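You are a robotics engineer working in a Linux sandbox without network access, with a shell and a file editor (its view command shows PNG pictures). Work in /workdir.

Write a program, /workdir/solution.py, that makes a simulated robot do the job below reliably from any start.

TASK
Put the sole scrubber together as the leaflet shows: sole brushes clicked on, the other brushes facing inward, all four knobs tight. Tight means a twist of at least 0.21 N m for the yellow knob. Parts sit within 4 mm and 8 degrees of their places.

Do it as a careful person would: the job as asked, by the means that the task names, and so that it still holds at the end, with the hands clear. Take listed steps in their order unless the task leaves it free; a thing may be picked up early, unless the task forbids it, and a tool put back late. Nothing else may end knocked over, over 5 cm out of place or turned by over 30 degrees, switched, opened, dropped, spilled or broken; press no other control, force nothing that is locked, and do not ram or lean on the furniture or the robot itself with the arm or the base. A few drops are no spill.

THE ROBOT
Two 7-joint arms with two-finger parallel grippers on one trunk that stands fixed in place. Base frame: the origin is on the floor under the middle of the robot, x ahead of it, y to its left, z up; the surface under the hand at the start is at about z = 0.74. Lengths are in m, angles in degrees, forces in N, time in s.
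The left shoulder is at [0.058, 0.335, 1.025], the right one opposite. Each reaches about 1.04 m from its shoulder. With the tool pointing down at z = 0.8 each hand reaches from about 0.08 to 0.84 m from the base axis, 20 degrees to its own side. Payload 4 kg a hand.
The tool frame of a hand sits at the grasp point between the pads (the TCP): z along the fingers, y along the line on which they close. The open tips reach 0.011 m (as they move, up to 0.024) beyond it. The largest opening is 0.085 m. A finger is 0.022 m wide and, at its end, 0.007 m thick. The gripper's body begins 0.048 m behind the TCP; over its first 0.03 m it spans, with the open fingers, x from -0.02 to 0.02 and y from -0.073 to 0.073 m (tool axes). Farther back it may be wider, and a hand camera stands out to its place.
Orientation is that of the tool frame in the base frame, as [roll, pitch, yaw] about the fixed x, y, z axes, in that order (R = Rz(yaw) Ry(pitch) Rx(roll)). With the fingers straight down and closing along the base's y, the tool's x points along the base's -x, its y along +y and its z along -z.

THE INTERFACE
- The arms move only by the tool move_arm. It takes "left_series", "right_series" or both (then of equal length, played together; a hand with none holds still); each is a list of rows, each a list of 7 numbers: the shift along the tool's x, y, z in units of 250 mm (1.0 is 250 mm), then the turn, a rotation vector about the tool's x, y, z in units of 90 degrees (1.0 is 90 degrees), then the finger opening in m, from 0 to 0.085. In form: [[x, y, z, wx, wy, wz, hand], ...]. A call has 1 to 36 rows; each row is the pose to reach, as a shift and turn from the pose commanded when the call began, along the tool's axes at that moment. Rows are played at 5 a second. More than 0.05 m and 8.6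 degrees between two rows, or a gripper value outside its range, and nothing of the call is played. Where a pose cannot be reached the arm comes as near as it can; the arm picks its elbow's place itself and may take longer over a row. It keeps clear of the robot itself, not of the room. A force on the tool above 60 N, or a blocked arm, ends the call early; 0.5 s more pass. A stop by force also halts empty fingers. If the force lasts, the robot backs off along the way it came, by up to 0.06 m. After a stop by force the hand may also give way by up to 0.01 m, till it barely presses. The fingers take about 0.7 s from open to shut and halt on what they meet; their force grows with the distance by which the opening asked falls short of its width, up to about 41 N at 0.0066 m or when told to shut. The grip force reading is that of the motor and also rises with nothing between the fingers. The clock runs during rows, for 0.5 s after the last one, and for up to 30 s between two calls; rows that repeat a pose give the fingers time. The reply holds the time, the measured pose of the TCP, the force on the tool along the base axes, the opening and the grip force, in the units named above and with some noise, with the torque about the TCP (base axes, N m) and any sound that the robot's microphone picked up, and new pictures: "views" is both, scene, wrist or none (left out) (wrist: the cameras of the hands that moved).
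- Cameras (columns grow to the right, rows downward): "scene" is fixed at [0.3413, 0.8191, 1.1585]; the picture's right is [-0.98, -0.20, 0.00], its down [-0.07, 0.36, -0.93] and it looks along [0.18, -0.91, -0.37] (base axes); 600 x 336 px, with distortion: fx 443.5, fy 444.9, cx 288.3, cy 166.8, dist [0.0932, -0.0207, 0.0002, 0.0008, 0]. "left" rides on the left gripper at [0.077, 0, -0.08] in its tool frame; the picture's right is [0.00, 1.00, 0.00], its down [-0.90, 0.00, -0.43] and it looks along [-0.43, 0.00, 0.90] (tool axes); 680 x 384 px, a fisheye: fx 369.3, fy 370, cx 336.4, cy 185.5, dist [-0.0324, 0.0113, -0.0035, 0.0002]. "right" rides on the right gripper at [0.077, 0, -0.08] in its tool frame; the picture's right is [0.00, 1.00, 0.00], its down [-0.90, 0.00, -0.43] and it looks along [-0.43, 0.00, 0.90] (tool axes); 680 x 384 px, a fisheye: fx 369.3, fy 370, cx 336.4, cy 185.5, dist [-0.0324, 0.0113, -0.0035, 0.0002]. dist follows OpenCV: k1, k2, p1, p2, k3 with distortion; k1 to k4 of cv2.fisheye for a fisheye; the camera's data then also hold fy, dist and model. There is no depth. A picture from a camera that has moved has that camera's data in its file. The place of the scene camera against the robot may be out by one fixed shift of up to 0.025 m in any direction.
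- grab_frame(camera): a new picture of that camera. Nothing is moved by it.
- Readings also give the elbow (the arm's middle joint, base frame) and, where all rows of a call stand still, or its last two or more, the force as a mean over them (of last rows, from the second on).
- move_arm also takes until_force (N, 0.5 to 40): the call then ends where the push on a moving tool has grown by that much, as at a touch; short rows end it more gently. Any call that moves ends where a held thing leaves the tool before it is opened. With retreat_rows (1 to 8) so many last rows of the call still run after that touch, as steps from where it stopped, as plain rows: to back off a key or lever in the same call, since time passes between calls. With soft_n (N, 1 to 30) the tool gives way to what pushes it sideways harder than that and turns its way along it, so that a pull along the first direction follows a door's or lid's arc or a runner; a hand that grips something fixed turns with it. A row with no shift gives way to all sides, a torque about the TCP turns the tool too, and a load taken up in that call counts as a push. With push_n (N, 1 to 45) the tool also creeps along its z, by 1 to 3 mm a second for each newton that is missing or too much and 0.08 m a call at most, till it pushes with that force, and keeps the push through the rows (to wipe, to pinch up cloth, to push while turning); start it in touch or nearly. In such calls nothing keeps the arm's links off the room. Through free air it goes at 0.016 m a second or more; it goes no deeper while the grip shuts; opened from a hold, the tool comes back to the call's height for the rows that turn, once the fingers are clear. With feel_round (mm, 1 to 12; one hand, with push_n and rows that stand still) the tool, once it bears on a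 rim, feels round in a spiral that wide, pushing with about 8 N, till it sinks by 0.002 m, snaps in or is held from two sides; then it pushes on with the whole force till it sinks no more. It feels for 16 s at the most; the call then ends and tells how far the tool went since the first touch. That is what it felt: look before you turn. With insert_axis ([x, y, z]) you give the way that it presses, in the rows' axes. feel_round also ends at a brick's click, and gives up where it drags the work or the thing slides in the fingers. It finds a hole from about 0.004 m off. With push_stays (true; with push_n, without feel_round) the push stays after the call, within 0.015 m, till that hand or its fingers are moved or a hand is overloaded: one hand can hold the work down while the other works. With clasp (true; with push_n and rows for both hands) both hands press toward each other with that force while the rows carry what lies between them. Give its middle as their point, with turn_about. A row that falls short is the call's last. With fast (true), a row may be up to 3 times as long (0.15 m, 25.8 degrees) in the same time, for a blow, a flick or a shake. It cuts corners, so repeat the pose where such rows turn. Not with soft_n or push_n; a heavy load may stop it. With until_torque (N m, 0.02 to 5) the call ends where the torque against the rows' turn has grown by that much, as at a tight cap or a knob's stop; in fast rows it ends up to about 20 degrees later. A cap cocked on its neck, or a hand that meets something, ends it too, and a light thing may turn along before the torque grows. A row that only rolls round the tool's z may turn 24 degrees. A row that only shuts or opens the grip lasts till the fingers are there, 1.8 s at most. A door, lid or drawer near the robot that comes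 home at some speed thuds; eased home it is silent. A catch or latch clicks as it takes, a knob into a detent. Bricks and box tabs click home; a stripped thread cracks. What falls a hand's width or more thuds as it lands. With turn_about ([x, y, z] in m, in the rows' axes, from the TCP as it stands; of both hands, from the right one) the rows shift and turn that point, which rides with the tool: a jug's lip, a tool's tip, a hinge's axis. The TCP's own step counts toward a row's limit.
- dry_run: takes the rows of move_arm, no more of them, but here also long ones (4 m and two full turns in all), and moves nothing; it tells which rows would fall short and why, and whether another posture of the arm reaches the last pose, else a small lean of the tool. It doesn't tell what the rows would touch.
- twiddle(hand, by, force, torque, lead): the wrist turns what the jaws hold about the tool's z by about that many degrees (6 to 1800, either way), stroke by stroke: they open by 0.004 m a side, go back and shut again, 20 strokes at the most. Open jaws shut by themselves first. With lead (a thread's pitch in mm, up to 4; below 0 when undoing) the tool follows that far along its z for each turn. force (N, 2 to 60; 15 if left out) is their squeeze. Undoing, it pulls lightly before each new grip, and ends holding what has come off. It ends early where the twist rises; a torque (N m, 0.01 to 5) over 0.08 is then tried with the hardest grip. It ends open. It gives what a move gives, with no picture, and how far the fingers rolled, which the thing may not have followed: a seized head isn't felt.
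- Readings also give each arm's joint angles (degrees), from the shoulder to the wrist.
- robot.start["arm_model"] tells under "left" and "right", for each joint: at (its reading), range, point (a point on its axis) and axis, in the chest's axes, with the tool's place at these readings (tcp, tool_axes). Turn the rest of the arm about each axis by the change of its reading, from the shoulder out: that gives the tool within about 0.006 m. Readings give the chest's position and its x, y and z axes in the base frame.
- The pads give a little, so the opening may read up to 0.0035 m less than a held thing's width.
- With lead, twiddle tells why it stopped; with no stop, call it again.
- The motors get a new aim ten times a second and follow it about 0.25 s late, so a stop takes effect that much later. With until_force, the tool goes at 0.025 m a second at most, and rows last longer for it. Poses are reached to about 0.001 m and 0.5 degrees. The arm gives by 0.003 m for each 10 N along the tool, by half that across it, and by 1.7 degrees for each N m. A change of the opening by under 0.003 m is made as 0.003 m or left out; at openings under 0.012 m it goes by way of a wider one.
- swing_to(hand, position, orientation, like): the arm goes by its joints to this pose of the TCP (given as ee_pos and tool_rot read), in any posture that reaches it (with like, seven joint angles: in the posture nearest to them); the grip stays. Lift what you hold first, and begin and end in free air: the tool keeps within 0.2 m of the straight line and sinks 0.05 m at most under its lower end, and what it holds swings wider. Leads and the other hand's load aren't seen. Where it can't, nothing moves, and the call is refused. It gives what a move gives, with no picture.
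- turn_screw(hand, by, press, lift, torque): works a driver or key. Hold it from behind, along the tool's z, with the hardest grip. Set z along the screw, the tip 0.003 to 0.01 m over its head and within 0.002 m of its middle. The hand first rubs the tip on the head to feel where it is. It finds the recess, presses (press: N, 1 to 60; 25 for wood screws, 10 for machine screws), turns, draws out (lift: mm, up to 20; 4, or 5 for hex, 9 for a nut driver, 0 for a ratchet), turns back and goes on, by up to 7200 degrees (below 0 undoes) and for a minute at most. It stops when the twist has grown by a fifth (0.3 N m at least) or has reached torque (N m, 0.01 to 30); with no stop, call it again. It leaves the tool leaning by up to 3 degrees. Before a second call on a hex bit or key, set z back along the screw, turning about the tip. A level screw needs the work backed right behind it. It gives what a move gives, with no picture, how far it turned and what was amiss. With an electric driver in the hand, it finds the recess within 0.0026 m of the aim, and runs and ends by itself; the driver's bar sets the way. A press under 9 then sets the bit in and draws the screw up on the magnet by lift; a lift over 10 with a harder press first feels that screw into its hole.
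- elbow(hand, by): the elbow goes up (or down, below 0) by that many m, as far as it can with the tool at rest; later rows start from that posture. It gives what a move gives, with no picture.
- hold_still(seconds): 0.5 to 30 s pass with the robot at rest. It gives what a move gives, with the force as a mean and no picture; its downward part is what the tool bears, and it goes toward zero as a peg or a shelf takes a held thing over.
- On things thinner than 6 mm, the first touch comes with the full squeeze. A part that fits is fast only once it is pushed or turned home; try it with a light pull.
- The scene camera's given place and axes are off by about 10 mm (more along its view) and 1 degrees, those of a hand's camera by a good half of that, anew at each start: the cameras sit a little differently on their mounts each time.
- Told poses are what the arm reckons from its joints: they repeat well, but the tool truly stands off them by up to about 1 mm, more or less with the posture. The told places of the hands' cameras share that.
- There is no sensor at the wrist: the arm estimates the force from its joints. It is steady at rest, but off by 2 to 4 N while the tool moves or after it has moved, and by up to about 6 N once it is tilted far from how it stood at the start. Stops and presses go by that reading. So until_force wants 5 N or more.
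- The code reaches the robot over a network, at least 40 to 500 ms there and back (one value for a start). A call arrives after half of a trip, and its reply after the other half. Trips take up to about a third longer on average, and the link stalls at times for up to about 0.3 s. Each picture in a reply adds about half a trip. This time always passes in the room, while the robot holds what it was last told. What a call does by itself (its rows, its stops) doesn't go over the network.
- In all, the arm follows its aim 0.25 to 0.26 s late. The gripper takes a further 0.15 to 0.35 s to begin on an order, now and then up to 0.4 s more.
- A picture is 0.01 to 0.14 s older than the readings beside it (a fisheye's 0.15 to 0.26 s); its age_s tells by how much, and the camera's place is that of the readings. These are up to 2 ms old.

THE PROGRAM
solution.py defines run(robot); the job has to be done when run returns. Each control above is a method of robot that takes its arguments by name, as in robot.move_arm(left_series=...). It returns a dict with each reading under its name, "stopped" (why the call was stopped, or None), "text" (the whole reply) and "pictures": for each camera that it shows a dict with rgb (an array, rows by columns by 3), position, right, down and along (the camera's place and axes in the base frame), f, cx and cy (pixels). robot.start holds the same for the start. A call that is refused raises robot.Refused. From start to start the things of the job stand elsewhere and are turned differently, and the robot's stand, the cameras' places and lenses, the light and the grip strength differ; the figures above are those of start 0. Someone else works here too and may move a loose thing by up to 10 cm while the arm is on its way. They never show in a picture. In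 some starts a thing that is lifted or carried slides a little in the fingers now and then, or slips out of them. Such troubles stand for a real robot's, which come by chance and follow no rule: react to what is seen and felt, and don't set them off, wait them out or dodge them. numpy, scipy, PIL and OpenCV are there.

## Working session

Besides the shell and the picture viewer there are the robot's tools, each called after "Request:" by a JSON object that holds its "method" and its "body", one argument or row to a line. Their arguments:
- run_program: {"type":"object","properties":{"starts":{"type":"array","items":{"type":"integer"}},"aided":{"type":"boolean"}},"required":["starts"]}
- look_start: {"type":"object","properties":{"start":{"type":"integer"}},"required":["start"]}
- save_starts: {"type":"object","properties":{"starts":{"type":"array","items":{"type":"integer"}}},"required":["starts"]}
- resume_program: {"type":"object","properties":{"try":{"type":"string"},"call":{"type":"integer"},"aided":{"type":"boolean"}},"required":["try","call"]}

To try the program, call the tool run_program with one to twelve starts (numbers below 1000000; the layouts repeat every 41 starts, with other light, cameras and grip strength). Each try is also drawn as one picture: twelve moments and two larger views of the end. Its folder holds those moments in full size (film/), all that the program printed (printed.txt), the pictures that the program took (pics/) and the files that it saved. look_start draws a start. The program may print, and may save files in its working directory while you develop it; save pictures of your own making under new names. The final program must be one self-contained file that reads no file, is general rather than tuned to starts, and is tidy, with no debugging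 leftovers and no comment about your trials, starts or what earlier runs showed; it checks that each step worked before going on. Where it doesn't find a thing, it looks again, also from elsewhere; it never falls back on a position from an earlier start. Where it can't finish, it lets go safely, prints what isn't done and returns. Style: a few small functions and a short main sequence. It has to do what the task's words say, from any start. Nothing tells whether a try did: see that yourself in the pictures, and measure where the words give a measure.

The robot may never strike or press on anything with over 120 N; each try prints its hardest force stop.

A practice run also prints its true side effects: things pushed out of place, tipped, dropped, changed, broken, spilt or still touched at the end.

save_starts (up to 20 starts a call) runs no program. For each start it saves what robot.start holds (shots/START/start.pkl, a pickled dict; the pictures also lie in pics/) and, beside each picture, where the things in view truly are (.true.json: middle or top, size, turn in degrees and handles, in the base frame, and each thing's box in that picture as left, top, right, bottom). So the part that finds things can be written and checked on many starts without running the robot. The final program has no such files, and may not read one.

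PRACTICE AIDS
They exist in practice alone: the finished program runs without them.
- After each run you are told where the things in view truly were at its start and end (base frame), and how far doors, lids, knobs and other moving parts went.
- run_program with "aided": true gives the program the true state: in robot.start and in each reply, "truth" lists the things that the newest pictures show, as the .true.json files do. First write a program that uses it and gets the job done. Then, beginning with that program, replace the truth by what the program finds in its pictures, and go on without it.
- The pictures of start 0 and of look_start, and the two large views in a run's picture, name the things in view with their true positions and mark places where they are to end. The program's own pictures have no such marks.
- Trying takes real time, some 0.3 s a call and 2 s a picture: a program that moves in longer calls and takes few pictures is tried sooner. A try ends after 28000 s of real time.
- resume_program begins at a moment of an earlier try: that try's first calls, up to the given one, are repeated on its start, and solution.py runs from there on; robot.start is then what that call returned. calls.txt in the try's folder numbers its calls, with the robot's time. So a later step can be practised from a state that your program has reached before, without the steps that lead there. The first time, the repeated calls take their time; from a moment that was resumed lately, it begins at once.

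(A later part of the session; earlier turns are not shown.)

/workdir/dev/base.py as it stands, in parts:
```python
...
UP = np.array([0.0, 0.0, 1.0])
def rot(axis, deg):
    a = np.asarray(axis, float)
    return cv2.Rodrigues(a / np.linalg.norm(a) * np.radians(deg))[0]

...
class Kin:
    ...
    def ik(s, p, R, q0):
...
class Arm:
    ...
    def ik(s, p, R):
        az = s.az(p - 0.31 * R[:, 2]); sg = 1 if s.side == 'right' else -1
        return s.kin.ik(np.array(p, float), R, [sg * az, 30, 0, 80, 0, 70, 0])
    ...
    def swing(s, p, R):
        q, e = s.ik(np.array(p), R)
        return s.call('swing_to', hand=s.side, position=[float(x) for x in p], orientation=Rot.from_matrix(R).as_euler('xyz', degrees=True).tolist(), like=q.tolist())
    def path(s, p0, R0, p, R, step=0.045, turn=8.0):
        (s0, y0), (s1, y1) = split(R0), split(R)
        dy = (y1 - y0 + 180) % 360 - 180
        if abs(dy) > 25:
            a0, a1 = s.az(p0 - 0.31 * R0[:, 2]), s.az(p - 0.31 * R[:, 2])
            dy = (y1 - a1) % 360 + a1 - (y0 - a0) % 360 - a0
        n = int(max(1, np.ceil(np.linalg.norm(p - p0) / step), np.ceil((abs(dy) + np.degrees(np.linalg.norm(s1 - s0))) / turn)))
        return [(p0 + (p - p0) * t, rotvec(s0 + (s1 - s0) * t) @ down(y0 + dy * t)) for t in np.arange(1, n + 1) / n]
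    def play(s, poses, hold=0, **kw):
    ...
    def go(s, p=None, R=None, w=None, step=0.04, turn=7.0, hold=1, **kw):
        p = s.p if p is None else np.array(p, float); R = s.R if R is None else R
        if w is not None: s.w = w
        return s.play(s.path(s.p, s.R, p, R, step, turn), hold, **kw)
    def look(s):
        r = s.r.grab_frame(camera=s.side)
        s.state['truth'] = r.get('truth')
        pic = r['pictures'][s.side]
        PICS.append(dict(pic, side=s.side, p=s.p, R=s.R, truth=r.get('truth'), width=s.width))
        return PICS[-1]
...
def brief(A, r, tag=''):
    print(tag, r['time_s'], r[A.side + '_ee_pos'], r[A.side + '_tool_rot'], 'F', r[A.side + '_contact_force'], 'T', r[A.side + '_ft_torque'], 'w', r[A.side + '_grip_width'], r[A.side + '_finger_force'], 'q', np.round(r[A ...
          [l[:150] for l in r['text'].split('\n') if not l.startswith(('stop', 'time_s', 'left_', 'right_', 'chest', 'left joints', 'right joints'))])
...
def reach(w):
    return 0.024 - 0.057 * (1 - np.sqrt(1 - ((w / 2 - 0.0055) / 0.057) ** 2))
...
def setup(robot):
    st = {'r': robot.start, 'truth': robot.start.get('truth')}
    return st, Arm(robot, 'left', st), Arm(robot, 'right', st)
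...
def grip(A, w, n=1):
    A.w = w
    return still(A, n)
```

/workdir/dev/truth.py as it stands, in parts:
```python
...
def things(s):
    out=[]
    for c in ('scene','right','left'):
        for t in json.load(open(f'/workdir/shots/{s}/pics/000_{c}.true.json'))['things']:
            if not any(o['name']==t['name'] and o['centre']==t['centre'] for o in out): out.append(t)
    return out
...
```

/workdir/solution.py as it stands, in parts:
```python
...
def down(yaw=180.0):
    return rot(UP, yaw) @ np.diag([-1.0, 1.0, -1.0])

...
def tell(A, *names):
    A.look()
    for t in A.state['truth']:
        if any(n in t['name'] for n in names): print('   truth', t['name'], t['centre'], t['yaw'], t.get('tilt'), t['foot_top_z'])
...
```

```bash
cd /workdir && cat solution.py | sed -n '/^def still/,$p' | head -150; cat dev/cam.py dev/truth.py dev/mont.py
```

```text
def still(A, n=3, **kw):
    r = A.call('move_arm', **{A.side + '_series': [[0, 0, 0, 0, 0, 0, A.w]] * n}, **kw)
    return r
def grip(A, w, n=1):
    A.w = w
    return still(A, n)

def toe(A):
    A.look()
    t = [t for t in A.state['truth'] if 'toe' in t['name']][0]
    print('   toe', t['centre'], t['yaw'], t['tilt'], t['foot_top_z'])
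    a = np.radians(t['yaw'] - 90)
    return np.array(t['centre']), np.array([np.cos(a), np.sin(a), 0])
def straddle(A, c, d, depth, th0, creep):
    # d: from the first finger toward the second
    yaw = np.degrees(np.arctan2(d[1], d[0])) - 90
    if not 90 < yaw % 360 < 280: yaw += 180
    R0 = down(yaw); side = np.cross(d, UP)
    def pose(s, th, z):
        Q = rot(side, th); edge = c - d * (0.0425 - s); edge[2] = z
        return edge + Q @ (d * 0.0427 + UP * 0.0105), Q @ R0
    z = 0.772 - depth
    A.go(*pose(-0.005, th0, 0.81), 0.085); A.go(*pose(-0.005, th0, z), step=0.01)
    A.go(*pose(0.003, th0, z), step=0.002)
    n = 20
    r = A.play([pose(0.003 + creep * k / n, th0 * (1 - k / n), z) for k in range(1, n + 1)], hold=1, until_force=15)
    brief(A, r, 'rolled'); toe(A)
    brief(A, A.go([A.p[0], A.p[1], 0.771], step=0.002, until_force=15), 'deeper')
    brief(A, grip(A, 0.06), 'grip')
    p = A.p
    A.go(p + [0, 0, 0.04]); toe(A); A.go(p + [0, 0, 0.0005], step=0.01); grip(A, 0.085)
    A.go(p + [0, 0, 0.08], step=0.01)
def run(robot):
    st, L, R = setup(robot)
    R.swing([0.35, -0.45, 1.05], down(180)); L.swing([0.42, 0.19, 0.95], down(180))
    c, h = toe(L); straddle(L, c, h, 0.006, 12, 0.004)
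    c, h = toe(L); straddle(L, c, -h, 0.006, 12, 0.004)
    c, h = toe(L); straddle(L, c, h, 0.004, 8, 0.003)
    c, h = toe(L); straddle(L, c, -h, 0.004, 8, 0.003)
    c, h = toe(L)
    p = c - h * 0.025
    L.go([p[0], p[1], 0.82], w=0.0); L.go([p[0], p[1], 0.80])
    brief(L, L.go([p[0], p[1], 0.781], step=0.003, until_force=6), 'tip'); toe(L)
    L.go([p[0], p[1], 0.87], step=0.005); L.call('hold_still', seconds=2); toe(L)
import numpy as np, cv2
def rotvec(v): return cv2.Rodrigues(np.asarray(v, float))[0]
class View:
    def __init__(s, pic, off=np.zeros(6)):
        s.pic = pic; s.rgb = pic['rgb']; s.set(off)
    def set(s, off):
        p = s.pic
        A = np.array([p['right'], p['down'], p['along']], float).T
        U, _, V = np.linalg.svd(A); A = U @ V
        s.c = np.array(p['position']) + A @ off[:3]; s.A = A @ rotvec(off[3:])
        return s
    def px(s, P):
        X = (np.asarray(P, float) - s.c) @ s.A; p = s.pic; k = p['dist']
        r = np.hypot(X[..., 0], X[..., 1]) + 1e-12; t = np.arctan2(r, X[..., 2]); t2 = t * t
        g = t * (1 + t2 * (k[0] + t2 * (k[1] + t2 * (k[2] + t2 * k[3])))) / r
        return np.stack([p['cx'] + p['f'] * g * X[..., 0], p['cy'] + p['fy'] * g * X[..., 1]], -1)
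    def ray(s, uv):
        p = s.pic; k = p['dist']; uv = np.asarray(uv, float)
        x, y = (uv[..., 0] - p['cx']) / p['f'], (uv[..., 1] - p['cy']) / p['fy']
        d = np.hypot(x, y) + 1e-12; t = d.copy()
        for _ in range(6):
            t2 = t * t; t = d / (1 + t2 * (k[0] + t2 * (k[1] + t2 * (k[2] + t2 * k[3]))))
        return np.stack([np.sin(t) * x / d, np.sin(t) * y / d, np.cos(t)], -1) @ s.A.T
    def hit(s, uv, z):
        d = s.ray(uv)
        return s.c + d * ((z - s.c[2]) / d[..., 2:3])
import json,glob
def things(s):
    out=[]
    for c in ('scene','right','left'):
        for t in json.load(open(f'/workdir/shots/{s}/pics/000_{c}.true.json'))['things']:
            if not any(o['name']==t['name'] and o['centre']==t['centre'] for o in out): out.append(t)
    return out
if __name__=='__main__':
    for name in ('scrubber base','red toe brush'):
        print(name)
        for s in range(30):
            for t in things(s):
                if t['name']==name: print(s,t['centre'],t['size'],t['yaw'],t['tilt'],t['foot_top_z'],{k:v for k,v in t.items() if k not in('name','centre','size','yaw','tilt','foot_top_z','box')})
    import numpy as np,collections
    D=collections.defaultdict(list)
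    for s in range(30):
        for t in things(s): D[t['name']].append(t['centre']+[t.get('tilt',-1)])
    for k,v in D.items():
        v=np.array(v); print(k,len(v),v.min(0),v.max(0))
import cv2,glob,numpy as np,sys
def mont(fs,out,cols=3,scale=1.0):
    ims=[]
    for f in fs:
        im=cv2.imread(f); im=cv2.resize(im,(int(680*scale),int(384*scale)),interpolation=cv2.INTER_CUBIC if scale>1 else cv2.INTER_AREA)
        cv2.putText(im,f.split('/')[-1][:-4],(5,16),0,0.5,(0,0,255),1); ims.append(im)
    while len(ims)%cols: ims.append(np.zeros_like(ims[0]))
    cv2.imwrite(out,np.vstack([np.hstack(ims[i:i+cols]) for i in range(0,len(ims),cols)]))
if __name__=='__main__':
    run,a,b=sys.argv[1],int(sys.argv[2]),int(sys.argv[3])
    fs=sorted(glob.glob(f'/workdir/runs/{run}*/pics/*.png'))
    print(len(fs))
    mont(fs[a:b],'/workdir/dev/a.png',int(sys.argv[4]) if len(sys.argv)>4 else 3,float(sys.argv[5]) if len(sys.argv)>5 else 1)
```

```bash
cd /workdir && python3 dev/truth.py; cat shots/0/pics/000_scene.true.json | head -60
```

```text
scrubber base
0 [0.565, 0.0, 0.792] [0.225, 0.22, 0.104] -92.0 0 [0.74, 0.844] {}
1 [0.622, 0.027, 0.792] [0.225, 0.22, 0.104] -170.0 0 [0.74, 0.844] {}
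2 [0.595, -0.077, 0.792] [0.225, 0.22, 0.104] -91.0 0 [0.74, 0.844] {}
3 [0.628, -0.02, 0.792] [0.225, 0.22, 0.104] -90.0 0 [0.74, 0.844] {}
4 [0.679, -0.021, 0.792] [0.225, 0.22, 0.104] -89.0 0 [0.74, 0.844] {}
5 [0.678, 0.03, 0.792] [0.225, 0.22, 0.104] -90.0 0 [0.74, 0.844] {}
6 [0.636, -0.016, 0.792] [0.225, 0.22, 0.104] -89.0 0 [0.74, 0.844] {}
7 [0.662, -0.078, 0.792] [0.225, 0.22, 0.104] -90.0 0 [0.74, 0.844] {}
8 [0.622, 0.035, 0.792] [0.225, 0.22, 0.104] -98.0 0 [0.74, 0.844] {}
9 [0.615, -0.124, 0.792] [0.225, 0.22, 0.104] -88.0 0 [0.74, 0.844] {}
10 [0.737, -0.021, 0.792] [0.225, 0.22, 0.104] -94.0 0 [0.74, 0.844] {}
11 [0.697, -0.02, 0.792] [0.225, 0.22, 0.104] -95.0 0 [0.74, 0.844] {}
12 [0.678, 0.03, 0.792] [0.225, 0.22, 0.104] -90.0 0 [0.74, 0.844] {}
13 [0.641, -0.085, 0.792] [0.225, 0.22, 0.104] -87.0 0 [0.74, 0.844] {}
14 [0.676, 0.072, 0.792] [0.225, 0.22, 0.104] -88.0 0 [0.74, 0.844] {}
15 [0.668, -0.073, 0.792] [0.225, 0.22, 0.104] -100.0 0 [0.74, 0.844] {}
16 [0.578, 0.03, 0.792] [0.225, 0.22, 0.104] -90.0 0 [0.74, 0.844] {}
17 [0.583, -0.08, 0.792] [0.225, 0.22, 0.104] -94.0 0 [0.74, 0.844] {}
18 [0.605, -0.088, 0.792] [0.225, 0.22, 0.104] -88.0 0 [0.74, 0.844] {}
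19 [0.653, -0.068, 0.792] [0.225, 0.22, 0.104] -87.0 0 [0.74, 0.844] {}
20 [0.605, -0.021, 0.792] [0.225, 0.22, 0.104] -91.0 0 [0.74, 0.844] {}
21 [0.578, -0.07, 0.792] [0.225, 0.22, 0.104] -90.0 0 [0.74, 0.844] {}
22 [0.578, -0.07, 0.792] [0.225, 0.22, 0.104] -90.0 0 [0.74, 0.844] {}
23 [0.681, -0.072, 0.792] [0.225, 0.22, 0.104] -88.0 0 [0.74, 0.844] {}
24 [0.578, -0.008, 0.792] [0.225, 0.22, 0.104] -85.0 0 [0.74, 0.844] {}
25 [0.622, -0.014, 0.792] [0.225, 0.22, 0.104] -87.0 0 [0.74, 0.844] {}
26 [0.68, -0.013, 0.792] [0.225, 0.22, 0.104] -87.0 0 [0.74, 0.844] {}
27 [0.697, 0.017, 0.792] [0.225, 0.22, 0.104] -95.0 0 [0.74, 0.844] {}
28 [0.576, 0.032, 0.792] [0.225, 0.22, 0.104] -86.0 0 [0.74, 0.844] {}
29 [0.669, -0.034, 0.792] [0.225, 0.22, 0.104] -88.0 0 [0.74, 0.844] {}
red toe brush
0 [0.452, 0.184, 0.756] [0.09, 0.032, 0.085] 87.0 90 [0.74, 0.772] {}
1 [0.458, 0.226, 0.757] [0.09, 0.032, 0.085] -172.0 90 [0.74, 0.774] {}
2 [0.389, -0.04, 0.756] [0.09, 0.032, 0.085] 80.0 90 [0.74, 0.772] {}
3 [0.45, -0.013, 0.756] [0.09, 0.032, 0.085] -75.0 90 [0.74, 0.772] {}
4 [0.528, 0.191, 0.756] [0.09, 0.032, 0.085] 130.0 90 [0.74, 0.772] {}
5 [0.604, 0.265, 0.786] [0.09, 0.032, 0.085] -90.0 0 [0.744, 0.829] {}
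6 [0.515, 0.164, 0.782] [0.09, 0.032, 0.085] 180.0 0 [0.74, 0.825] {}
7 [0.546, 0.068, 0.756] [0.09, 0.032, 0.085] -1.0 65 [0.724, 0.789] {}
8 [0.504, 0.265, 0.786] [0.09, 0.032, 0.085] -90.0 0 [0.744, 0.829] {}
9 [0.437, 0.102, 0.756] [0.09, 0.032, 0.085] 100.0 90 [0.74, 0.772] {}
10 [0.591, 0.285, 0.757] [0.09, 0.032, 0.085] 174.0 92 [0.74, 0.775] {}
11 [0.604, 0.215, 0.786] [0.09, 0.032, 0.085] -90.0 0 [0.744, 0.829] {}
12 [0.604, 0.265, 0.786] [0.09, 0.032, 0.085] -90.0 0 [0.744, 0.829] {}
13 [0.595, 0.089, 0.757] [0.09, 0.032, 0.085] 7.0 92 [0.74, 0.775] {}
14 [0.583, 0.353, 0.758] [0.09, 0.032, 0.085] -108.0 92 [0.74, 0.775] {}
15 [0.494, 0.242, 0.756] [0.09, 0.032, 0.085] -90.0 90 [0.74, 0.772] {}
16 [0.427, 0.257, 0.756] [0.09, 0.032, 0.085] -27.0 90 [0.74, 0.772] {}
17 [0.554, 0.165, 0.786] [0.09, 0.032, 0.085] -90.0 0 [0.744, 0.829] {}
18 [0.413, 0.013, 0.756] [0.09, 0.032, 0.085] -121.0 90 [0.74, 0.772] {}
19 [0.604, 0.165, 0.786] [0.09, 0.032, 0.085] -90.0 0 [0.744, 0.829] {}
20 [0.504, 0.215, 0.786] [0.09, 0.032, 0.085] -90.0 0 [0.744, 0.829] {}
21 [0.504, 0.165, 0.786] [0.09, 0.032, 0.085] -90.0 0 [0.744, 0.829] {}
22 [0.504, 0.165, 0.786] [0.09, 0.032, 0.085] -90.0 0 [0.744, 0.829] {}
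23 [0.588, 0.211, 0.77] [0.09, 0.032, 0.085] 112.0 42 [0.728, 0.813] {}
24 [0.392, 0.038, 0.756] [0.09, 0.032, 0.085] 174.0 90 [0.74, 0.772] {}
25 [0.554, 0.215, 0.786] [0.09, 0.032, 0.085] -90.0 0 [0.744, 0.829] {}
26 [0.554, 0.215, 0.786] [0.09, 0.032, 0.085] -90.0 0 [0.744, 0.829] {}
27 [0.534, 0.204, 0.756] [0.09, 0.032, 0.085] 41.0 90 [0.74, 0.772] {}
28 [0.504, 0.265, 0.786] [0.09, 0.032, 0.085] -90.0 0 [0.744, 0.829] {}
29 [0.42, 0.191, 0.756] [0.09, 0.032, 0.085] -85.0 90 [0.74, 0.772] {}
scrubber base 30 [ 0.565 -0.124  0.792  0.   ] [0.737 0.072 0.792 0.   ]
red toe brush 30 [ 0.389 -0.04   0.756  0.   ] [ 0.604  0.353  0.786 92.   ]
blue side brush 60 [ 0.501 -0.448  0.76   1.   ] [ 0.817 -0.106  0.76   1.   ]
spacer sleeve 120 [ 0.37  -0.375  0.759  0.   ] [0.829 0.316 0.759 0.   ]
black sole brush 60 [ 0.614 -0.088  0.758  0.   ] [0.8   0.309 0.758 0.   ]
cream sole brush 30 [0.619 0.173 0.758 0.   ] [0.809 0.368 0.758 0.   ]
yellow knob 120 [ 0.366 -0.359  0.75   0.   ] [0.802 0.393 0.75  0.   ]
red tape gun 17 [0.547 0.324 0.769 0.   ] [0.647 0.474 0.769 0.   ]
lace spool 8 [ 0.535 -0.54   0.752  0.   ] [ 0.635 -0.49   0.752  0.   ]
brown carton right bottom flap 1 [ 0.558  0.67   0.744 -1.   ] [ 0.558  0.67   0.744 -1.   ]
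{"time_s": 0.0, "things": [{"name": "scrubber base", "centre": [0.565, 0.0, 0.792], "size": [0.225, 0.22, 0.104], "yaw": -92.0, "tilt": 0, "foot_top_z": [0.74, 0.844], "box": [199, 156, 328, 247]}, {"name": "red toe brush", "centre": [0.452, 0.184, 0.756], "size": [0.09, 0.032, 0.085], "yaw": 87.0, "tilt": 90, "foot_top_z": [0.74, 0.772], "box": [279, 241, 339, 285]}, {"name": "blue side brush", "centre": [0.591, -0.2, 0.76], "size": [0.05, 0.148, 0.04], "yaw": -96.0, "tilt": 1, "foot_top_z": [0.74, 0.78], "box": [245, 164, 305, 189]}, {"name": "blue side brush", "centre": [0.555, -0.29, 0.76], "size": [0.05, 0.148, 0.04], "yaw": -101.0, "tilt": 1, "foot_top_z": [0.74, 0.78], "box": [268, 153, 324, 177]}, {"name": "spacer sleeve", "centre": [0.413, 0.073, 0.759], "size": [0.021, 0.02, 0.039], "yaw": -18.0, "tilt": 0, "foot_top_z": [0.74, 0.779], "box": [333, 221, 345, 245]}, {"name": "spacer sleeve", "centre": [0.427, 0.294, 0.759], "size": [0.021, 0.02, 0.039], "yaw": 124.0, "tilt": 0, "foot_top_z": [0.74, 0.779], "box": [309, 290, 324, 322]}, {"name": "spacer sleeve", "centre": [0.393, -0.076, 0.759], "size": [0.021, 0.02, 0.039], "yaw": 144.0, "tilt": 0, "foot_top_z": [0.74, 0.779], "box": [348, 190, 359, 211]}, {"name": "spacer sleeve", "centre": [0.456, -0.186, 0.759], "size": [0.021, 0.02, 0.039], "yaw": 54.0, "tilt": 0, "foot_top_z": [0.74, 0.779], "box": [325, 172, 334, 190]}, {"name": "black sole brush", "centre": [0.721, 0.108, 0.758], "size": [0.028, 0.15, 0.036], "yaw": -9.0, "tilt": 0, "foot_top_z": [0.74, 0.776], "box": [148, 206, 204, 259]}, {"name": "cream sole brush", "centre": [0.697, 0.294, 0.758], "size": [0.028, 0.15, 0.036], "yaw": 87.0, "tilt": 0, "foot_top_z": [0.74, 0.776], "box": [92, 269, 191, 312]}, {"name": "black sole brush", "centre": [0.646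, 0.23, 0.758], "size": [0.028, 0.15, 0.036], "yaw": 99.0, "tilt": 0, "foot_top_z": [0.74, 0.776], "box": [142, 255, 236, 283]}, {"name": "yellow knob", "centre": [0.408, -0.015, 0.75], "size": [0.033, 0.029, 0.02], "yaw": 108.0, "tilt": 0, "foot_top_z": [0.74, 0.76], "box": [337, 209, 352, 223]}, {"name": "yellow knob", "centre": [0.368, 0.289, 0.75], "size": [0.033, 0.029, 0.02], "yaw": 4.0, "tilt": 0, "foot_top_z": [0.74, 0.76], "box": [347, 302, 369, 325]}, {"name": "yellow knob", "centre": [0.411, -0.287, 0.75], "size": [0.033, 0.029, 0.02], "yaw": 41.0, "tilt": 0, "foot_top_z": [0.74, 0.76], "box": [344, 166, 357, 176]}, {"name": "yellow knob", "centre": [0.718, -0.195, 0.75], "size": [0.033, 0.029, 0.02], "yaw": -89.0, "tilt": 0, "foot_top_z": [0.74, 0.76], "box": [222, 172, 235, 182]}, {"name": "red tape gun", "centre": [0.547, 0.424, 0.769], "size": [0.307, 0.125, 0.058], "yaw": 10.0, "tilt": 0, "foot_top_z": [0.74, 0.798], "handles": [[0.458, 0.391, 0.769]], "box": [87, 305, 331, 340]}]}
```

View /workdir/start0/pics/000_scene.png

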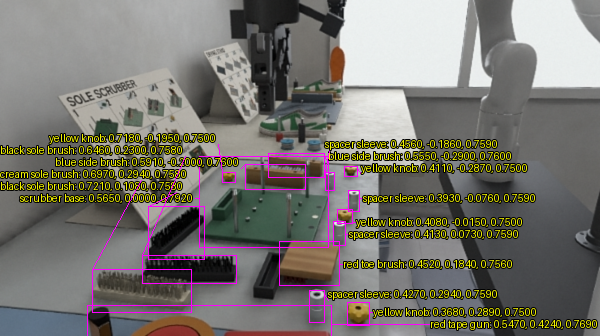

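View /workdir/start0/pics/000_right.png

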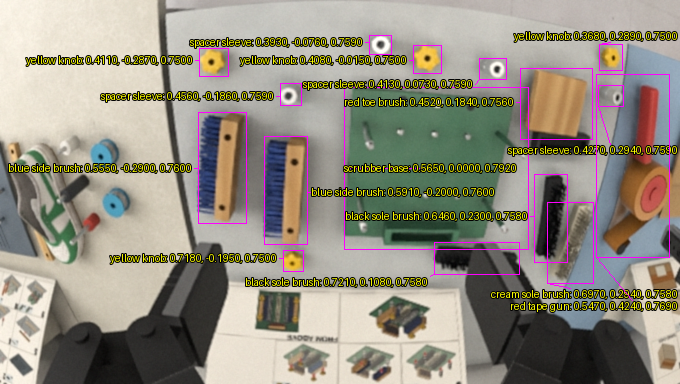

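```bash
cd /workdir && tail -5 runs/011_start29/calls.txt && tail -8 runs/011_start29/printed.txt | cut -c1-300 && cat dev/base.py > solution.py && cat >> solution.py <<'EOF'

def toe(A):
    A.look()
    t = [t for t in A.state['truth'] if 'toe' in t['name']][0]
    print('   toe', t['centre'], t['yaw'], t['tilt'], t['foot_top_z'])
    a = np.radians(t['yaw'] - 90)
    return np.array(t['centre']), np.array([np.cos(a), np.sin(a), 0]), t['tilt']

def run(robot):
    st, L, R = setup(robot)
    c, u, tilt = toe(L)
    phi = 90 - tilt
    def en(a):
        a = np.radians(a); return u * np.cos(a) + UP * np.sin(a), -u * np.sin(a) + UP * np.cos(a)
    e, n = en(phi)
    foot = c - 0.0425 * e + 0.004 * n
    print('foot', foot)
    foot[2] = 0.74
    al = 42; ea, na = en(al)
    best = None
    for sg in (1, -1):
        z = -ea; y = sg * na; Rm = np.array([np.cross(y, z), y, z]).T
        q, err = L.ik(c, Rm); print(sg, q.round(), err)
        if best is None or abs(q[6]) < best[0]: best = abs(q[6]), Rm
    Rm = best[1]
    w = 0.055
    def tcp(corner, over, w):
        return corner - over * ea + na * w / 2 + ea * reach(w)
    corner = lambda a: foot + 0.081 * en(a)[0] - 0.020 * en(a)[1]
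    print('corner', corner(phi))
    p0 = tcp(corner(phi) + u * 0.003, 0.012, w)
    L.go(w=w)
    L.go(L.p + [0, 0, 0.05])
    brief(L, L.swing(p0 + ea * 0.06 + UP * 0.04, Rm), 'swing')
    L.go(p0 + u * 0.02 + UP * 0.02, Rm); toe(L)
    brief(L, L.go(p0 + u * 0.015, step=0.005, until_force=6), 'low'); toe(L)
    brief(L, L.go(p0, step=0.003), 'under'); toe(L)
    brief(L, L.play([(tcp(corner(a), 0.014, w), Rm, w) for a in np.linspace(phi, al, 8)], hold=2), 'raised'); toe(L)
    brief(L, L.play([(tcp(corner(al), 0.016, ww), Rm, ww) for ww in np.linspace(w, 0.032, 6)], hold=2), 'closing'); toe(L)
    brief(L, grip(L, 0.0), 'grip'); toe(L)
    L.go(L.p + UP * 0.08, step=0.02); toe(L)
    yaw = np.degrees(np.arctan2(Rm[1, 1], Rm[0, 1])) - 90
    Q = rot(np.cross(u, UP), 90 - al)
    brief(L, L.go(R=Q @ Rm), 'upright'); toe(L)
    brief(L, L.go([L.p[0], L.p[1], 0.80], step=0.004, until_force=6), 'table'); toe(L)
    L.go(L.p + UP * 0.002); grip(L, 0.038); toe(L)
    L.go([L.p[0], L.p[1], 0.815], step=0.004); toe(L)
    brief(L, grip(L, 0.0), 'regrip'); L.go(L.p + UP * 0.05); toe(L)
EOF
```

```text
61 114.2 s move_arm
62 114.3 s grab_frame
63 118.5 s move_arm
64 121.1 s hold_still
65 121.1 s grab_frame
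   toe [0.421, 0.19, 0.756] -85.0 90 [0.74, 0.772]
deeper 101.8 [0.4205, 0.1909, 0.7718] [180.0, 0.0, 94.9] F [0.2, -0.4, -0.1] T [0.36, 0.03, 0.07] w 0.0853 0.0 q [40, 38, 28, 119, -34, 31, -83]  []
grip 103.0 [0.4205, 0.191, 0.7721] [180.0, 0.0, 94.9] F [0.2, -0.2, 0.5] T [0.35, 0.03, 0.07] w 0.0848 28.7 q [40, 38, 28, 119, -34, 31, -83]  []
   toe [0.422, 0.19, 0.796] -85.0 90 [0.78, 0.812]
   toe [0.42, 0.189, 0.756] -85.0 90 [0.74, 0.772]
tip 114.2 [0.4453, 0.1906, 0.7862] [-179.8, 0.0, 94.9] F [0.2, 1.3, 0.9] T [-0.21, -0.13, 0.35] w 0.0 23.6 q [40, 38, 30, 114, -32, 36, -85] in row 8 (left hand): the force on the tool changed by as much as was asked; the c []
   toe [0.419, 0.19, 0.754] -85.0 67 [0.723, 0.786]
   toe [0.419, 0.19, 0.755] -85.0 67 [0.723, 0.786]
```

Request:
{"method": "resume_program", "body": {
  "try": "011_start29",
  "call": 65,
  "aided": true
}}

```text
start 29: the program crashed; ended at 124 s after 4 calls; force stops 0; side effects: none; picture: runs/012_start29/film.png
truly, at the start (base frame, m): scrubber base middle [0.669, -0.034, 0.792], turned -88.0 degrees; red toe brush middle [0.42, 0.191, 0.756], turned -85.0 degrees; blue side brush middle [0.636, -0.203, 0.76], turned -93.0 degrees; blue side brush middle [0.519, -0.346, 0.76], turned -45.0 degrees; spacer sleeve middle [0.46, 0.295, 0.759], turned 5.0 degrees; spacer sleeve middle [0.466, -0.108, 0.759], turned -76.0 degrees; spacer sleeve middle [0.521, -0.225, 0.759], turned -175.0 degrees; spacer sleeve middle [0.636, -0.32, 0.759], turned -175.0 degrees; black sole brush middle [0.74, 0.128, 0.758], turned -99.0 degrees; cream sole brush middle [0.685, 0.282, 0.758], turned -80.0 degrees; black sole brush middle [0.709, 0.198, 0.758], turned -101.0 degrees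; yellow knob middle [0.507, 0.242, 0.75], turned 140.0 degrees; yellow knob middle [0.51, 0.038, 0.75], turned 94.0 degrees; yellow knob middle [0.793, -0.21, 0.75], turned 90.0 degrees; yellow knob middle [0.473, -0.185, 0.75], turned 177.0 degrees
truly, at the end (base frame, m): scrubber base middle [0.669, -0.034, 0.792], turned -88.0 degrees; red toe brush middle [0.419, 0.19, 0.755], turned -85.0 degrees; blue side brush middle [0.636, -0.203, 0.76], turned -93.0 degrees; blue side brush middle [0.519, -0.346, 0.76], turned -45.0 degrees; spacer sleeve middle [0.46, 0.295, 0.759], turned 5.0 degrees; spacer sleeve middle [0.466, -0.108, 0.759], turned -76.0 degrees; spacer sleeve middle [0.521, -0.225, 0.759], turned -175.0 degrees; spacer sleeve middle [0.636, -0.32, 0.759], turned -175.0 degrees; black sole brush middle [0.74, 0.128, 0.758], turned -99.0 degrees; cream sole brush middle [0.685, 0.282, 0.758], turned -80.0 degrees; black sole brush middle [0.709, 0.198, 0.758], turned -101.0 degrees; yellow knob middle [0.507, 0.242, 0.75], turned 140.0 degrees; yellow knob middle [0.51, 0.038, 0.75], turned 94.0 degrees; yellow knob middle [0.793, -0.21, 0.75], turned 90.0 degrees; yellow knob middle [0.473, -0.185, 0.75], turned 177.0 degrees; red tape gun middle [0.597, 0.424, 0.769], turned 10.0 degrees
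   toe [0.419, 0.19, 0.755] -85.0 67 [0.723, 0.786]
foot [0.45952956 0.19354588 0.74207595]
1 [  51.   60.    0.  150.  -41.  -69. -117.] 3.967328146319201e-05
-1 [  51.   60.    0.  150.  139.   69. -117.] 3.1278045053398554e-05
corner [0.37746751 0.18636638 0.75323912]
Traceback (most recent call last):
  File "solution.py", line 161, in run
    brief(L, L.swing(p0 + ea * 0.06 + UP * 0.04, Rm), 'swing')
             ~~~~~~~^^^^^^^^^^^^^^^^^^^^^^^^^^^^^^^^
  File "solution.py", line 70, in swing
    return s.call('swing_to', hand=s.side, position=[float(x) for x in p], orientation=Rot.from_matrix(R).as_euler('xyz', degrees=True).tolist(), like=q.tolist())
           ~~~~~~^^^^^^^^^^^^^^^^^^^^^^^^^^^^^^^^^^^^^^^^^^^^^^^^^^^^^^^^^^^^^^^^^^^^^^^^^^^^^^^^^^^^^^^^^^^^^^^^^^^^^^^^^^^^^^^^^^^^^^^^^^^^^^^^^^^^^^^^^^^^^^^^^
  File "solution.py", line 66, in call
    r = getattr(s.r, name)(**kw); s.state['r'] = {**s.state['r'], **r}
Refused: it found no way there; nothing moved
```

```bash
cd /workdir && cat > dev/plan_sheet.py <<'EOF'
import sys,cv2,numpy as np
sys.path.insert(0,'/workdir/dev')
from truth import things
COL={'base':(60,140,60),'toe':(40,40,220),'side':(200,90,30),'sleeve':(150,150,150),'black':(0,0,0),'cream':(150,210,230),'knob':(0,200,240),'tape':(120,120,255),'spool':(255,200,0)}
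def draw(s):
    S=480; im=np.full((int(.62*S),int(1.04*S),3),255,np.uint8)
    P=lambda p:(int((0.52-p[1])*S),int((0.92-p[0])*S))
    for sh in (.335,-.335): cv2.circle(im,P((.06,sh)),int(.72*S),(200,200,200),1)
    for t in things(s):
        k=[k for k in COL if k in t['name']]
        if not k: continue
        k=k[0]; a=np.radians(t['yaw']); R=np.array([[np.cos(a),-np.sin(a)],[np.sin(a),np.cos(a)]]); sx,sy=t['size'][:2]
        if k=='toe' and t['tilt']>30: sy=.085
        c=np.array(t['centre'][:2]); pts=np.array([P(c+R@np.array(v)*1) for v in [(sx/2,sy/2),(-sx/2,sy/2),(-sx/2,-sy/2),(sx/2,-sy/2)]])
        cv2.fillPoly(im,[pts],COL[k])
        if k=='toe': cv2.line(im,P(c),P(c+R@np.array([0,-.06])),(0,0,0),2)
        if k=='base':
            for x in(-.0945,.0945):
                for y in (.04,-.064): cv2.circle(im,P(c+R@np.array([x,y])),2,(255,255,255),-1)
            cv2.line(im,P(c+R@np.array([-.05,.093])),P(c+R@np.array([.05,.093])),(0,0,0),3)
    cv2.putText(im,str(s),(5,20),0,.7,(0,0,255),2); cv2.rectangle(im,(0,0),(im.shape[1]-1,im.shape[0]-1),(0,0,0))
    return im
L=[int(a) for a in sys.argv[1:]]
ims=[draw(s) for s in L]
while len(ims)%4: ims.append(ims[0]*0)
cv2.imwrite('/workdir/dev/a.png',np.vstack([np.hstack(ims[i:i+4]) for i in range(0,len(ims),4)]))
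EOF
python3 dev/plan_sheet.py 0 1 2 3 4 6 7 9 10 13 14 15 16 18 23 24 27 29 11 19
```

```text
(no output)
```

View /workdir/dev/a.png

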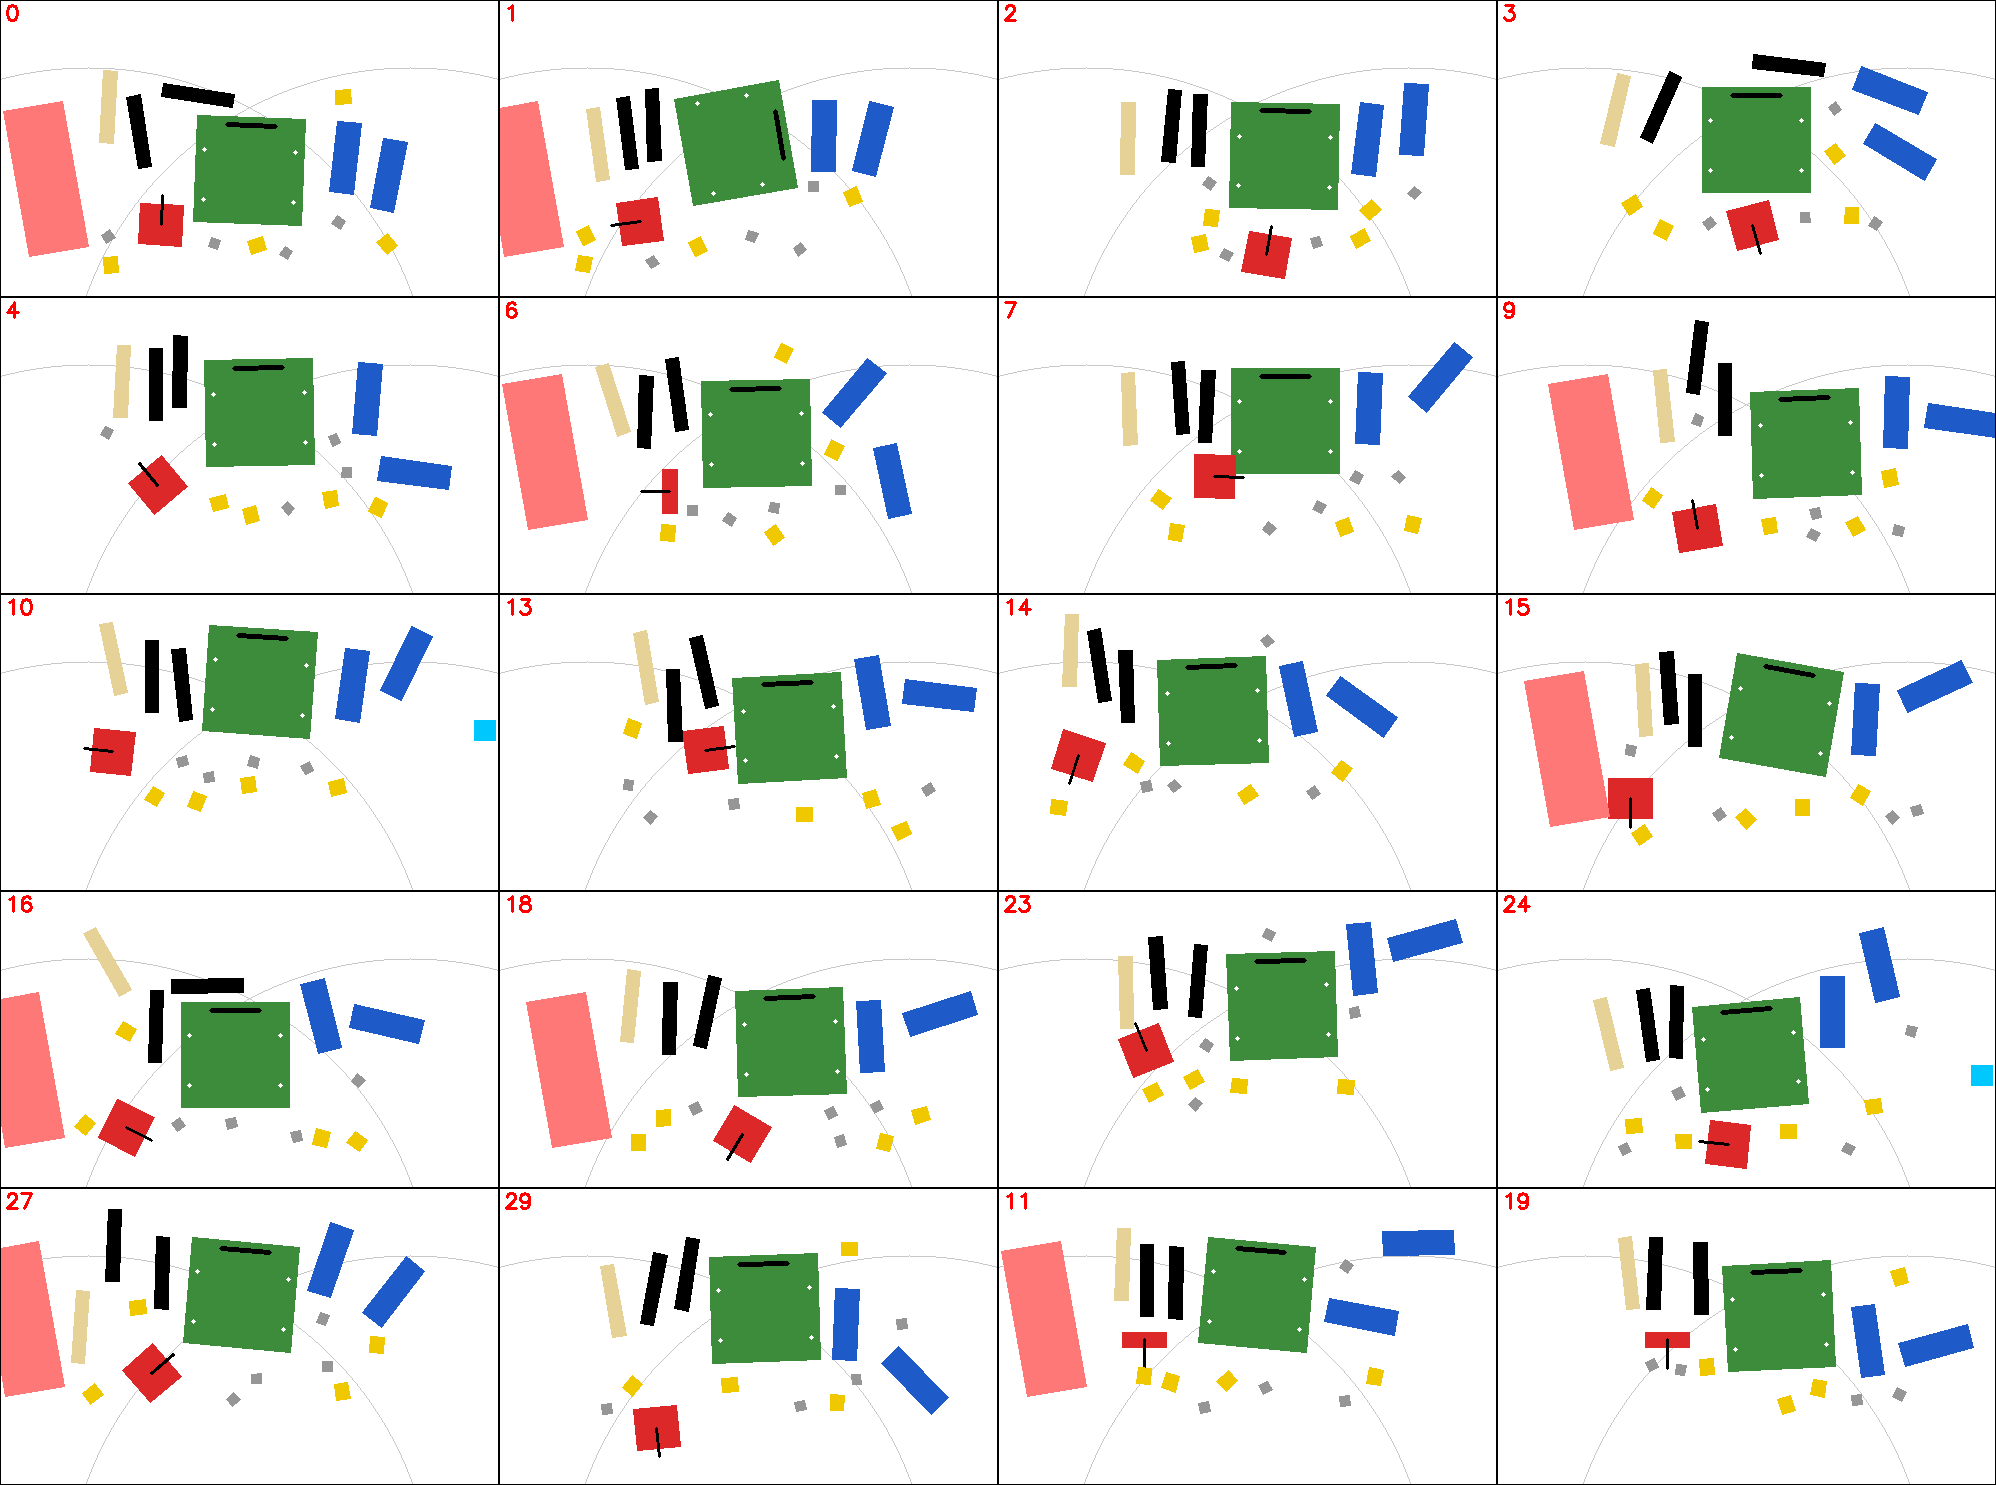

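```bash
cd /workdir && python3 - <<'EOF'
s=open('solution.py').read()
s=s.replace("""    st, L, R = setup(robot)
    c, u, tilt = toe(L)
""","""    st, L, R = setup(robot)
    L.swing([0.35, 0.45, 1.05], down(180)); R.swing([0.55, -0.05, 0.95], down(180))
    R.look()
    b = [t for t in R.state['truth'] if 'base' in t['name']][0]
    B = rot(UP, b['yaw']); c = np.array(b['centre']); print(b)
    stud = c + B @ [0, -0.057, 0]; stud[2] = 0.754
    Rd = down(b['yaw'] + 270)
    R.go(stud + UP * 0.12, Rd, w=0.03); R.look()
    brief(R, R.go(stud + UP * 0.04), 'above'); R.look()
    brief(R, R.go(stud + UP * 0.0255, step=0.004, until_force=6), 'down')
    brief(R, grip(R, 0.0), 'grip'); R.look()
    brief(R, R.go(R.p + [-0.035, 0, 0], step=0.004), 'pull'); tell(R, 'base')
    brief(R, R.go(R.p + [-0.02, -0.015, 0], step=0.004), 'pull'); tell(R, 'base')
    grip(R, 0.03); R.go(R.p + UP * 0.15); tell(R, 'base')
    R.swing([0.35, -0.45, 1.05], down(180)); L.swing([0.55, 0.28, 0.95], down(180))
    c, u, tilt = toe(L)
    p = c - u * 0.025
    L.go([p[0], p[1], 0.82], w=0.0); L.go([p[0], p[1], 0.80])
    brief(L, L.go([p[0], p[1], 0.781], step=0.003, until_force=6), 'tip'); toe(L)
    L.go([p[0], p[1], 0.87], step=0.01)
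    c, u, tilt = toe(L)
""")
open('solution.py','w').write(s)
EOF
```

```text
(no output)
```

Request:
{"method": "run_program", "body": {
  "starts": [10],
  "aided": true
}}

```text
start 10: the program crashed; ended at 62 s after 36 calls; force stops 2, the hardest at 73 N; side effects: pk gun is still touched; picture: runs/013_start10/film.png
truly, at the start (base frame, m): scrubber base middle [0.737, -0.021, 0.792], turned -94.0 degrees; red toe brush middle [0.591, 0.285, 0.757], turned 174.0 degrees; blue side brush middle [0.73, -0.215, 0.76], turned -98.0 degrees; blue side brush middle [0.775, -0.327, 0.76], turned -116.0 degrees; spacer sleeve middle [0.557, -0.12, 0.759], turned -62.0 degrees; spacer sleeve middle [0.538, 0.085, 0.759], turned -83.0 degrees; spacer sleeve middle [0.57, -0.009, 0.759], turned 163.0 degrees; spacer sleeve middle [0.571, 0.14, 0.759], turned -76.0 degrees; black sole brush middle [0.731, 0.14, 0.758], turned -84.0 degrees; cream sole brush middle [0.785, 0.284, 0.758], turned 102.0 degrees; black sole brush middle [0.749, 0.203, 0.758], turned -90.0 degrees; yellow knob middle [0.488, 0.11, 0.75], turned 159.0 degrees; yellow knob middle [0.498, 0.198, 0.75], turned -33.0 degrees; yellow knob middle [0.522, 0.002, 0.75], turned -172.0 degrees; yellow knob middle [0.517, -0.183, 0.75], turned 103.0 degrees; lace spool middle [0.635, -0.49, 0.752], turned 90.0 degrees
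truly, at the end (base frame, m): scrubber base middle [0.702, -0.03, 0.792], turned -90.0 degrees; red toe brush middle [0.591, 0.286, 0.757], turned 174.0 degrees; blue side brush middle [0.73, -0.215, 0.76], turned -98.0 degrees; blue side brush middle [0.775, -0.327, 0.76], turned -116.0 degrees; spacer sleeve middle [0.557, -0.12, 0.759], turned -62.0 degrees; spacer sleeve middle [0.538, 0.085, 0.759], turned -83.0 degrees; spacer sleeve middle [0.57, -0.009, 0.759], turned 163.0 degrees; spacer sleeve middle [0.571, 0.14, 0.759], turned -76.0 degrees; black sole brush middle [0.731, 0.14, 0.758], turned -84.0 degrees; cream sole brush middle [0.785, 0.284, 0.758], turned 102.0 degrees; black sole brush middle [0.749, 0.203, 0.758], turned -90.0 degrees; yellow knob middle [0.488, 0.11, 0.75], turned 159.0 degrees; yellow knob middle [0.498, 0.198, 0.75], turned -33.0 degrees; yellow knob middle [0.522, 0.002, 0.75], turned -172.0 degrees; yellow knob middle [0.517, -0.183, 0.75], turned 103.0 degrees; red tape gun middle [0.648, 0.421, 0.769], turned 7.0 degrees
truly, parts that move: brown carton right bottom flap turns from 90 (shut) to 0 (open) degrees: -0 at the start, -0 to -0 on the way, -0 at the end
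 [28, 59, 2, 59, -2, 60, -31]  []
   truth scrubber base [0.702, -0.03, 0.792] -90.0 0 [0.74, 0.844]
   truth scrubber base [0.702, -0.03, 0.792] -90.0 0 [0.74, 0.844]
   toe [0.591, 0.285, 0.757] 174.0 92 [0.74, 0.775]
tip 44.2 [0.5889, 0.2603, 0.7982] [180.0, -0.1, 0.0] F [0.7, -1.5, 0.1] T [0.31, 0.07, -0.03] w 0.0 30.7 q [7, 46, 0, 87, 0, 48, -8] in row 4 (left hand): the force on the tool changed by as much as was asked; the c []
   toe [0.591, 0.286, 0.757] 174.0 92 [0.74, 0.775]
   toe [0.591, 0.286, 0.757] 174.0 92 [0.74, 0.775]
foot [0.58657484 0.2438974  0.76248079]
1 [-19.  65.   0.  75. -45.  72.  52.] 0.00015719610632254435
-1 [ -19.   65.    0.   75.  -45.   72. -128.] 0.0001418735037790426
corner [0.59496353 0.32371044 0.71718532]
swing 54.3 [0.5985, 0.3585, 0.8225] [131.9, 0.0, -6.1] F [0.5, 0.0, -0.5] T [-0.23, -0.1, 0.0] w 0.0549 0.1 q [-25, 62, 0, 66, -40, 84, 47]  []
   toe [0.591, 0.286, 0.757] 174.0 92 [0.74, 0.775]
low 57.0 [0.6059, 0.3474, 0.8085] [135.0, -2.1, -5.0] F [-1.4, -0.6, 2.6] T [-0.1, -0.19, 0.17] w 0.0552 0.1 q [-23, 61, 0, 70, -40, 77, 48] in row 3 (left hand): the force on the tool changed by as much as was asked; the c []
   toe [0.591, 0.286, 0.757] 174.0 92 [0.74, 0.775]
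under 61.2 [0.6067, 0.3447, 0.8015] [141.8, -3.0, -3.3] F [-0.3, 0.4, 3.1] T [0.16, -0.11, 0.08] w 0.0555 0.3 q [-20, 57, 1, 76, -40, 68, 47] in row 17 (left hand): the force on the tool passed its limit at 64 N (the reading []
   toe [0.591, 0.286, 0.757] 174.0 92 [0.74, 0.775]
Traceback (most recent call last):
  File "solution.py", line 184, in run
    brief(L, L.play([(tcp(corner(a), 0.014, w), Rm, w) for a in np.linspace(phi, al, 8)], hold=2), 'raised'); toe(L)
             ~~~~~~^^^^^^^^^^^^^^^^^^^^^^^^^^^^^^^^^^^^^^^^^^^^^^^^^^^^^^^^^^^^^^^^^^^^^^^^^^^^^^
  File "solution.py", line 90, in play
    r = s.call('move_arm', **{s.side + '_series': rows}, **kw); s.w = rows[-1][6]
  File "solution.py", line 66, in call
    r = getattr(s.r, name)(**kw); s.state['r'] = {**s.state['r'], **r}
Refused: row 1 steps farther than a row can; nothing moved
```

```bash
cd /workdir && head -14 runs/013_start10/printed.txt | cut -c1-260; python3 dev/mont.py 013 0 12 3
```

```text
{'name': 'scrubber base', 'centre': [0.737, -0.021, 0.792], 'size': [0.225, 0.22, 0.104], 'yaw': -94.0, 'tilt': 0, 'foot_top_z': [0.74, 0.844]}
above 20.9 [0.6797, -0.0166, 0.7934] [-179.9, -0.1, -4.0] F [-1.1, 1.8, -0.3] T [-0.33, -0.3, 0.0] w 0.0303 0.1 q [27, 68, 2, 37, -2, 75, -30]  []
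down 22.8 [0.6797, -0.0172, 0.7797] [-179.9, -0.1, -4.0] F [0.8, 0.8, -0.2] T [-0.24, 0.01, 0.09] w 0.0303 0.0 q [27, 69, 2, 38, -2, 74, -30]  []
grip 24.1 [0.6798, -0.0172, 0.78] [-179.8, -0.1, -4.0] F [0.4, 0.1, 1.0] T [-0.06, -0.04, 0.08] w 0.0081 38.4 q [27, 69, 2, 38, -2, 74, -30]  []
pull 27.0 [0.6572, -0.0206, 0.781] [-179.7, -1.7, -4.4] F [20.2, 2.0, -0.1] T [-0.18, -0.23, 0.06] w 0.0081 38.2 q [28, 63, 2, 50, -2, 65, -31]  []
   truth scrubber base [0.72, -0.023, 0.792] -93.0 0 [0.74, 0.844]
pull 29.5 [0.6344, -0.0299, 0.7824] [-179.3, -1.4, -4.0] F [16.6, 7.7, -3.4] T [-0.02, -0.25, 0.05] w 0.0081 37.7 q [28, 59, 2, 59, -2, 60, -31]  []
   truth scrubber base [0.702, -0.03, 0.792] -90.0 0 [0.74, 0.844]
   truth scrubber base [0.702, -0.03, 0.792] -90.0 0 [0.74, 0.844]
   toe [0.591, 0.285, 0.757] 174.0 92 [0.74, 0.775]
tip 44.2 [0.5889, 0.2603, 0.7982] [180.0, -0.1, 0.0] F [0.7, -1.5, 0.1] T [0.31, 0.07, -0.03] w 0.0 30.7 q [7, 46, 0, 87, 0, 48, -8] in row 4 (left hand): the force on the tool changed by as much as was asked; the c []
   toe [0.591, 0.286, 0.757] 174.0 92 [0.74, 0.775]
   toe [0.591, 0.286, 0.757] 174.0 92 [0.74, 0.775]
foot [0.58657484 0.2438974  0.76248079]
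16
```

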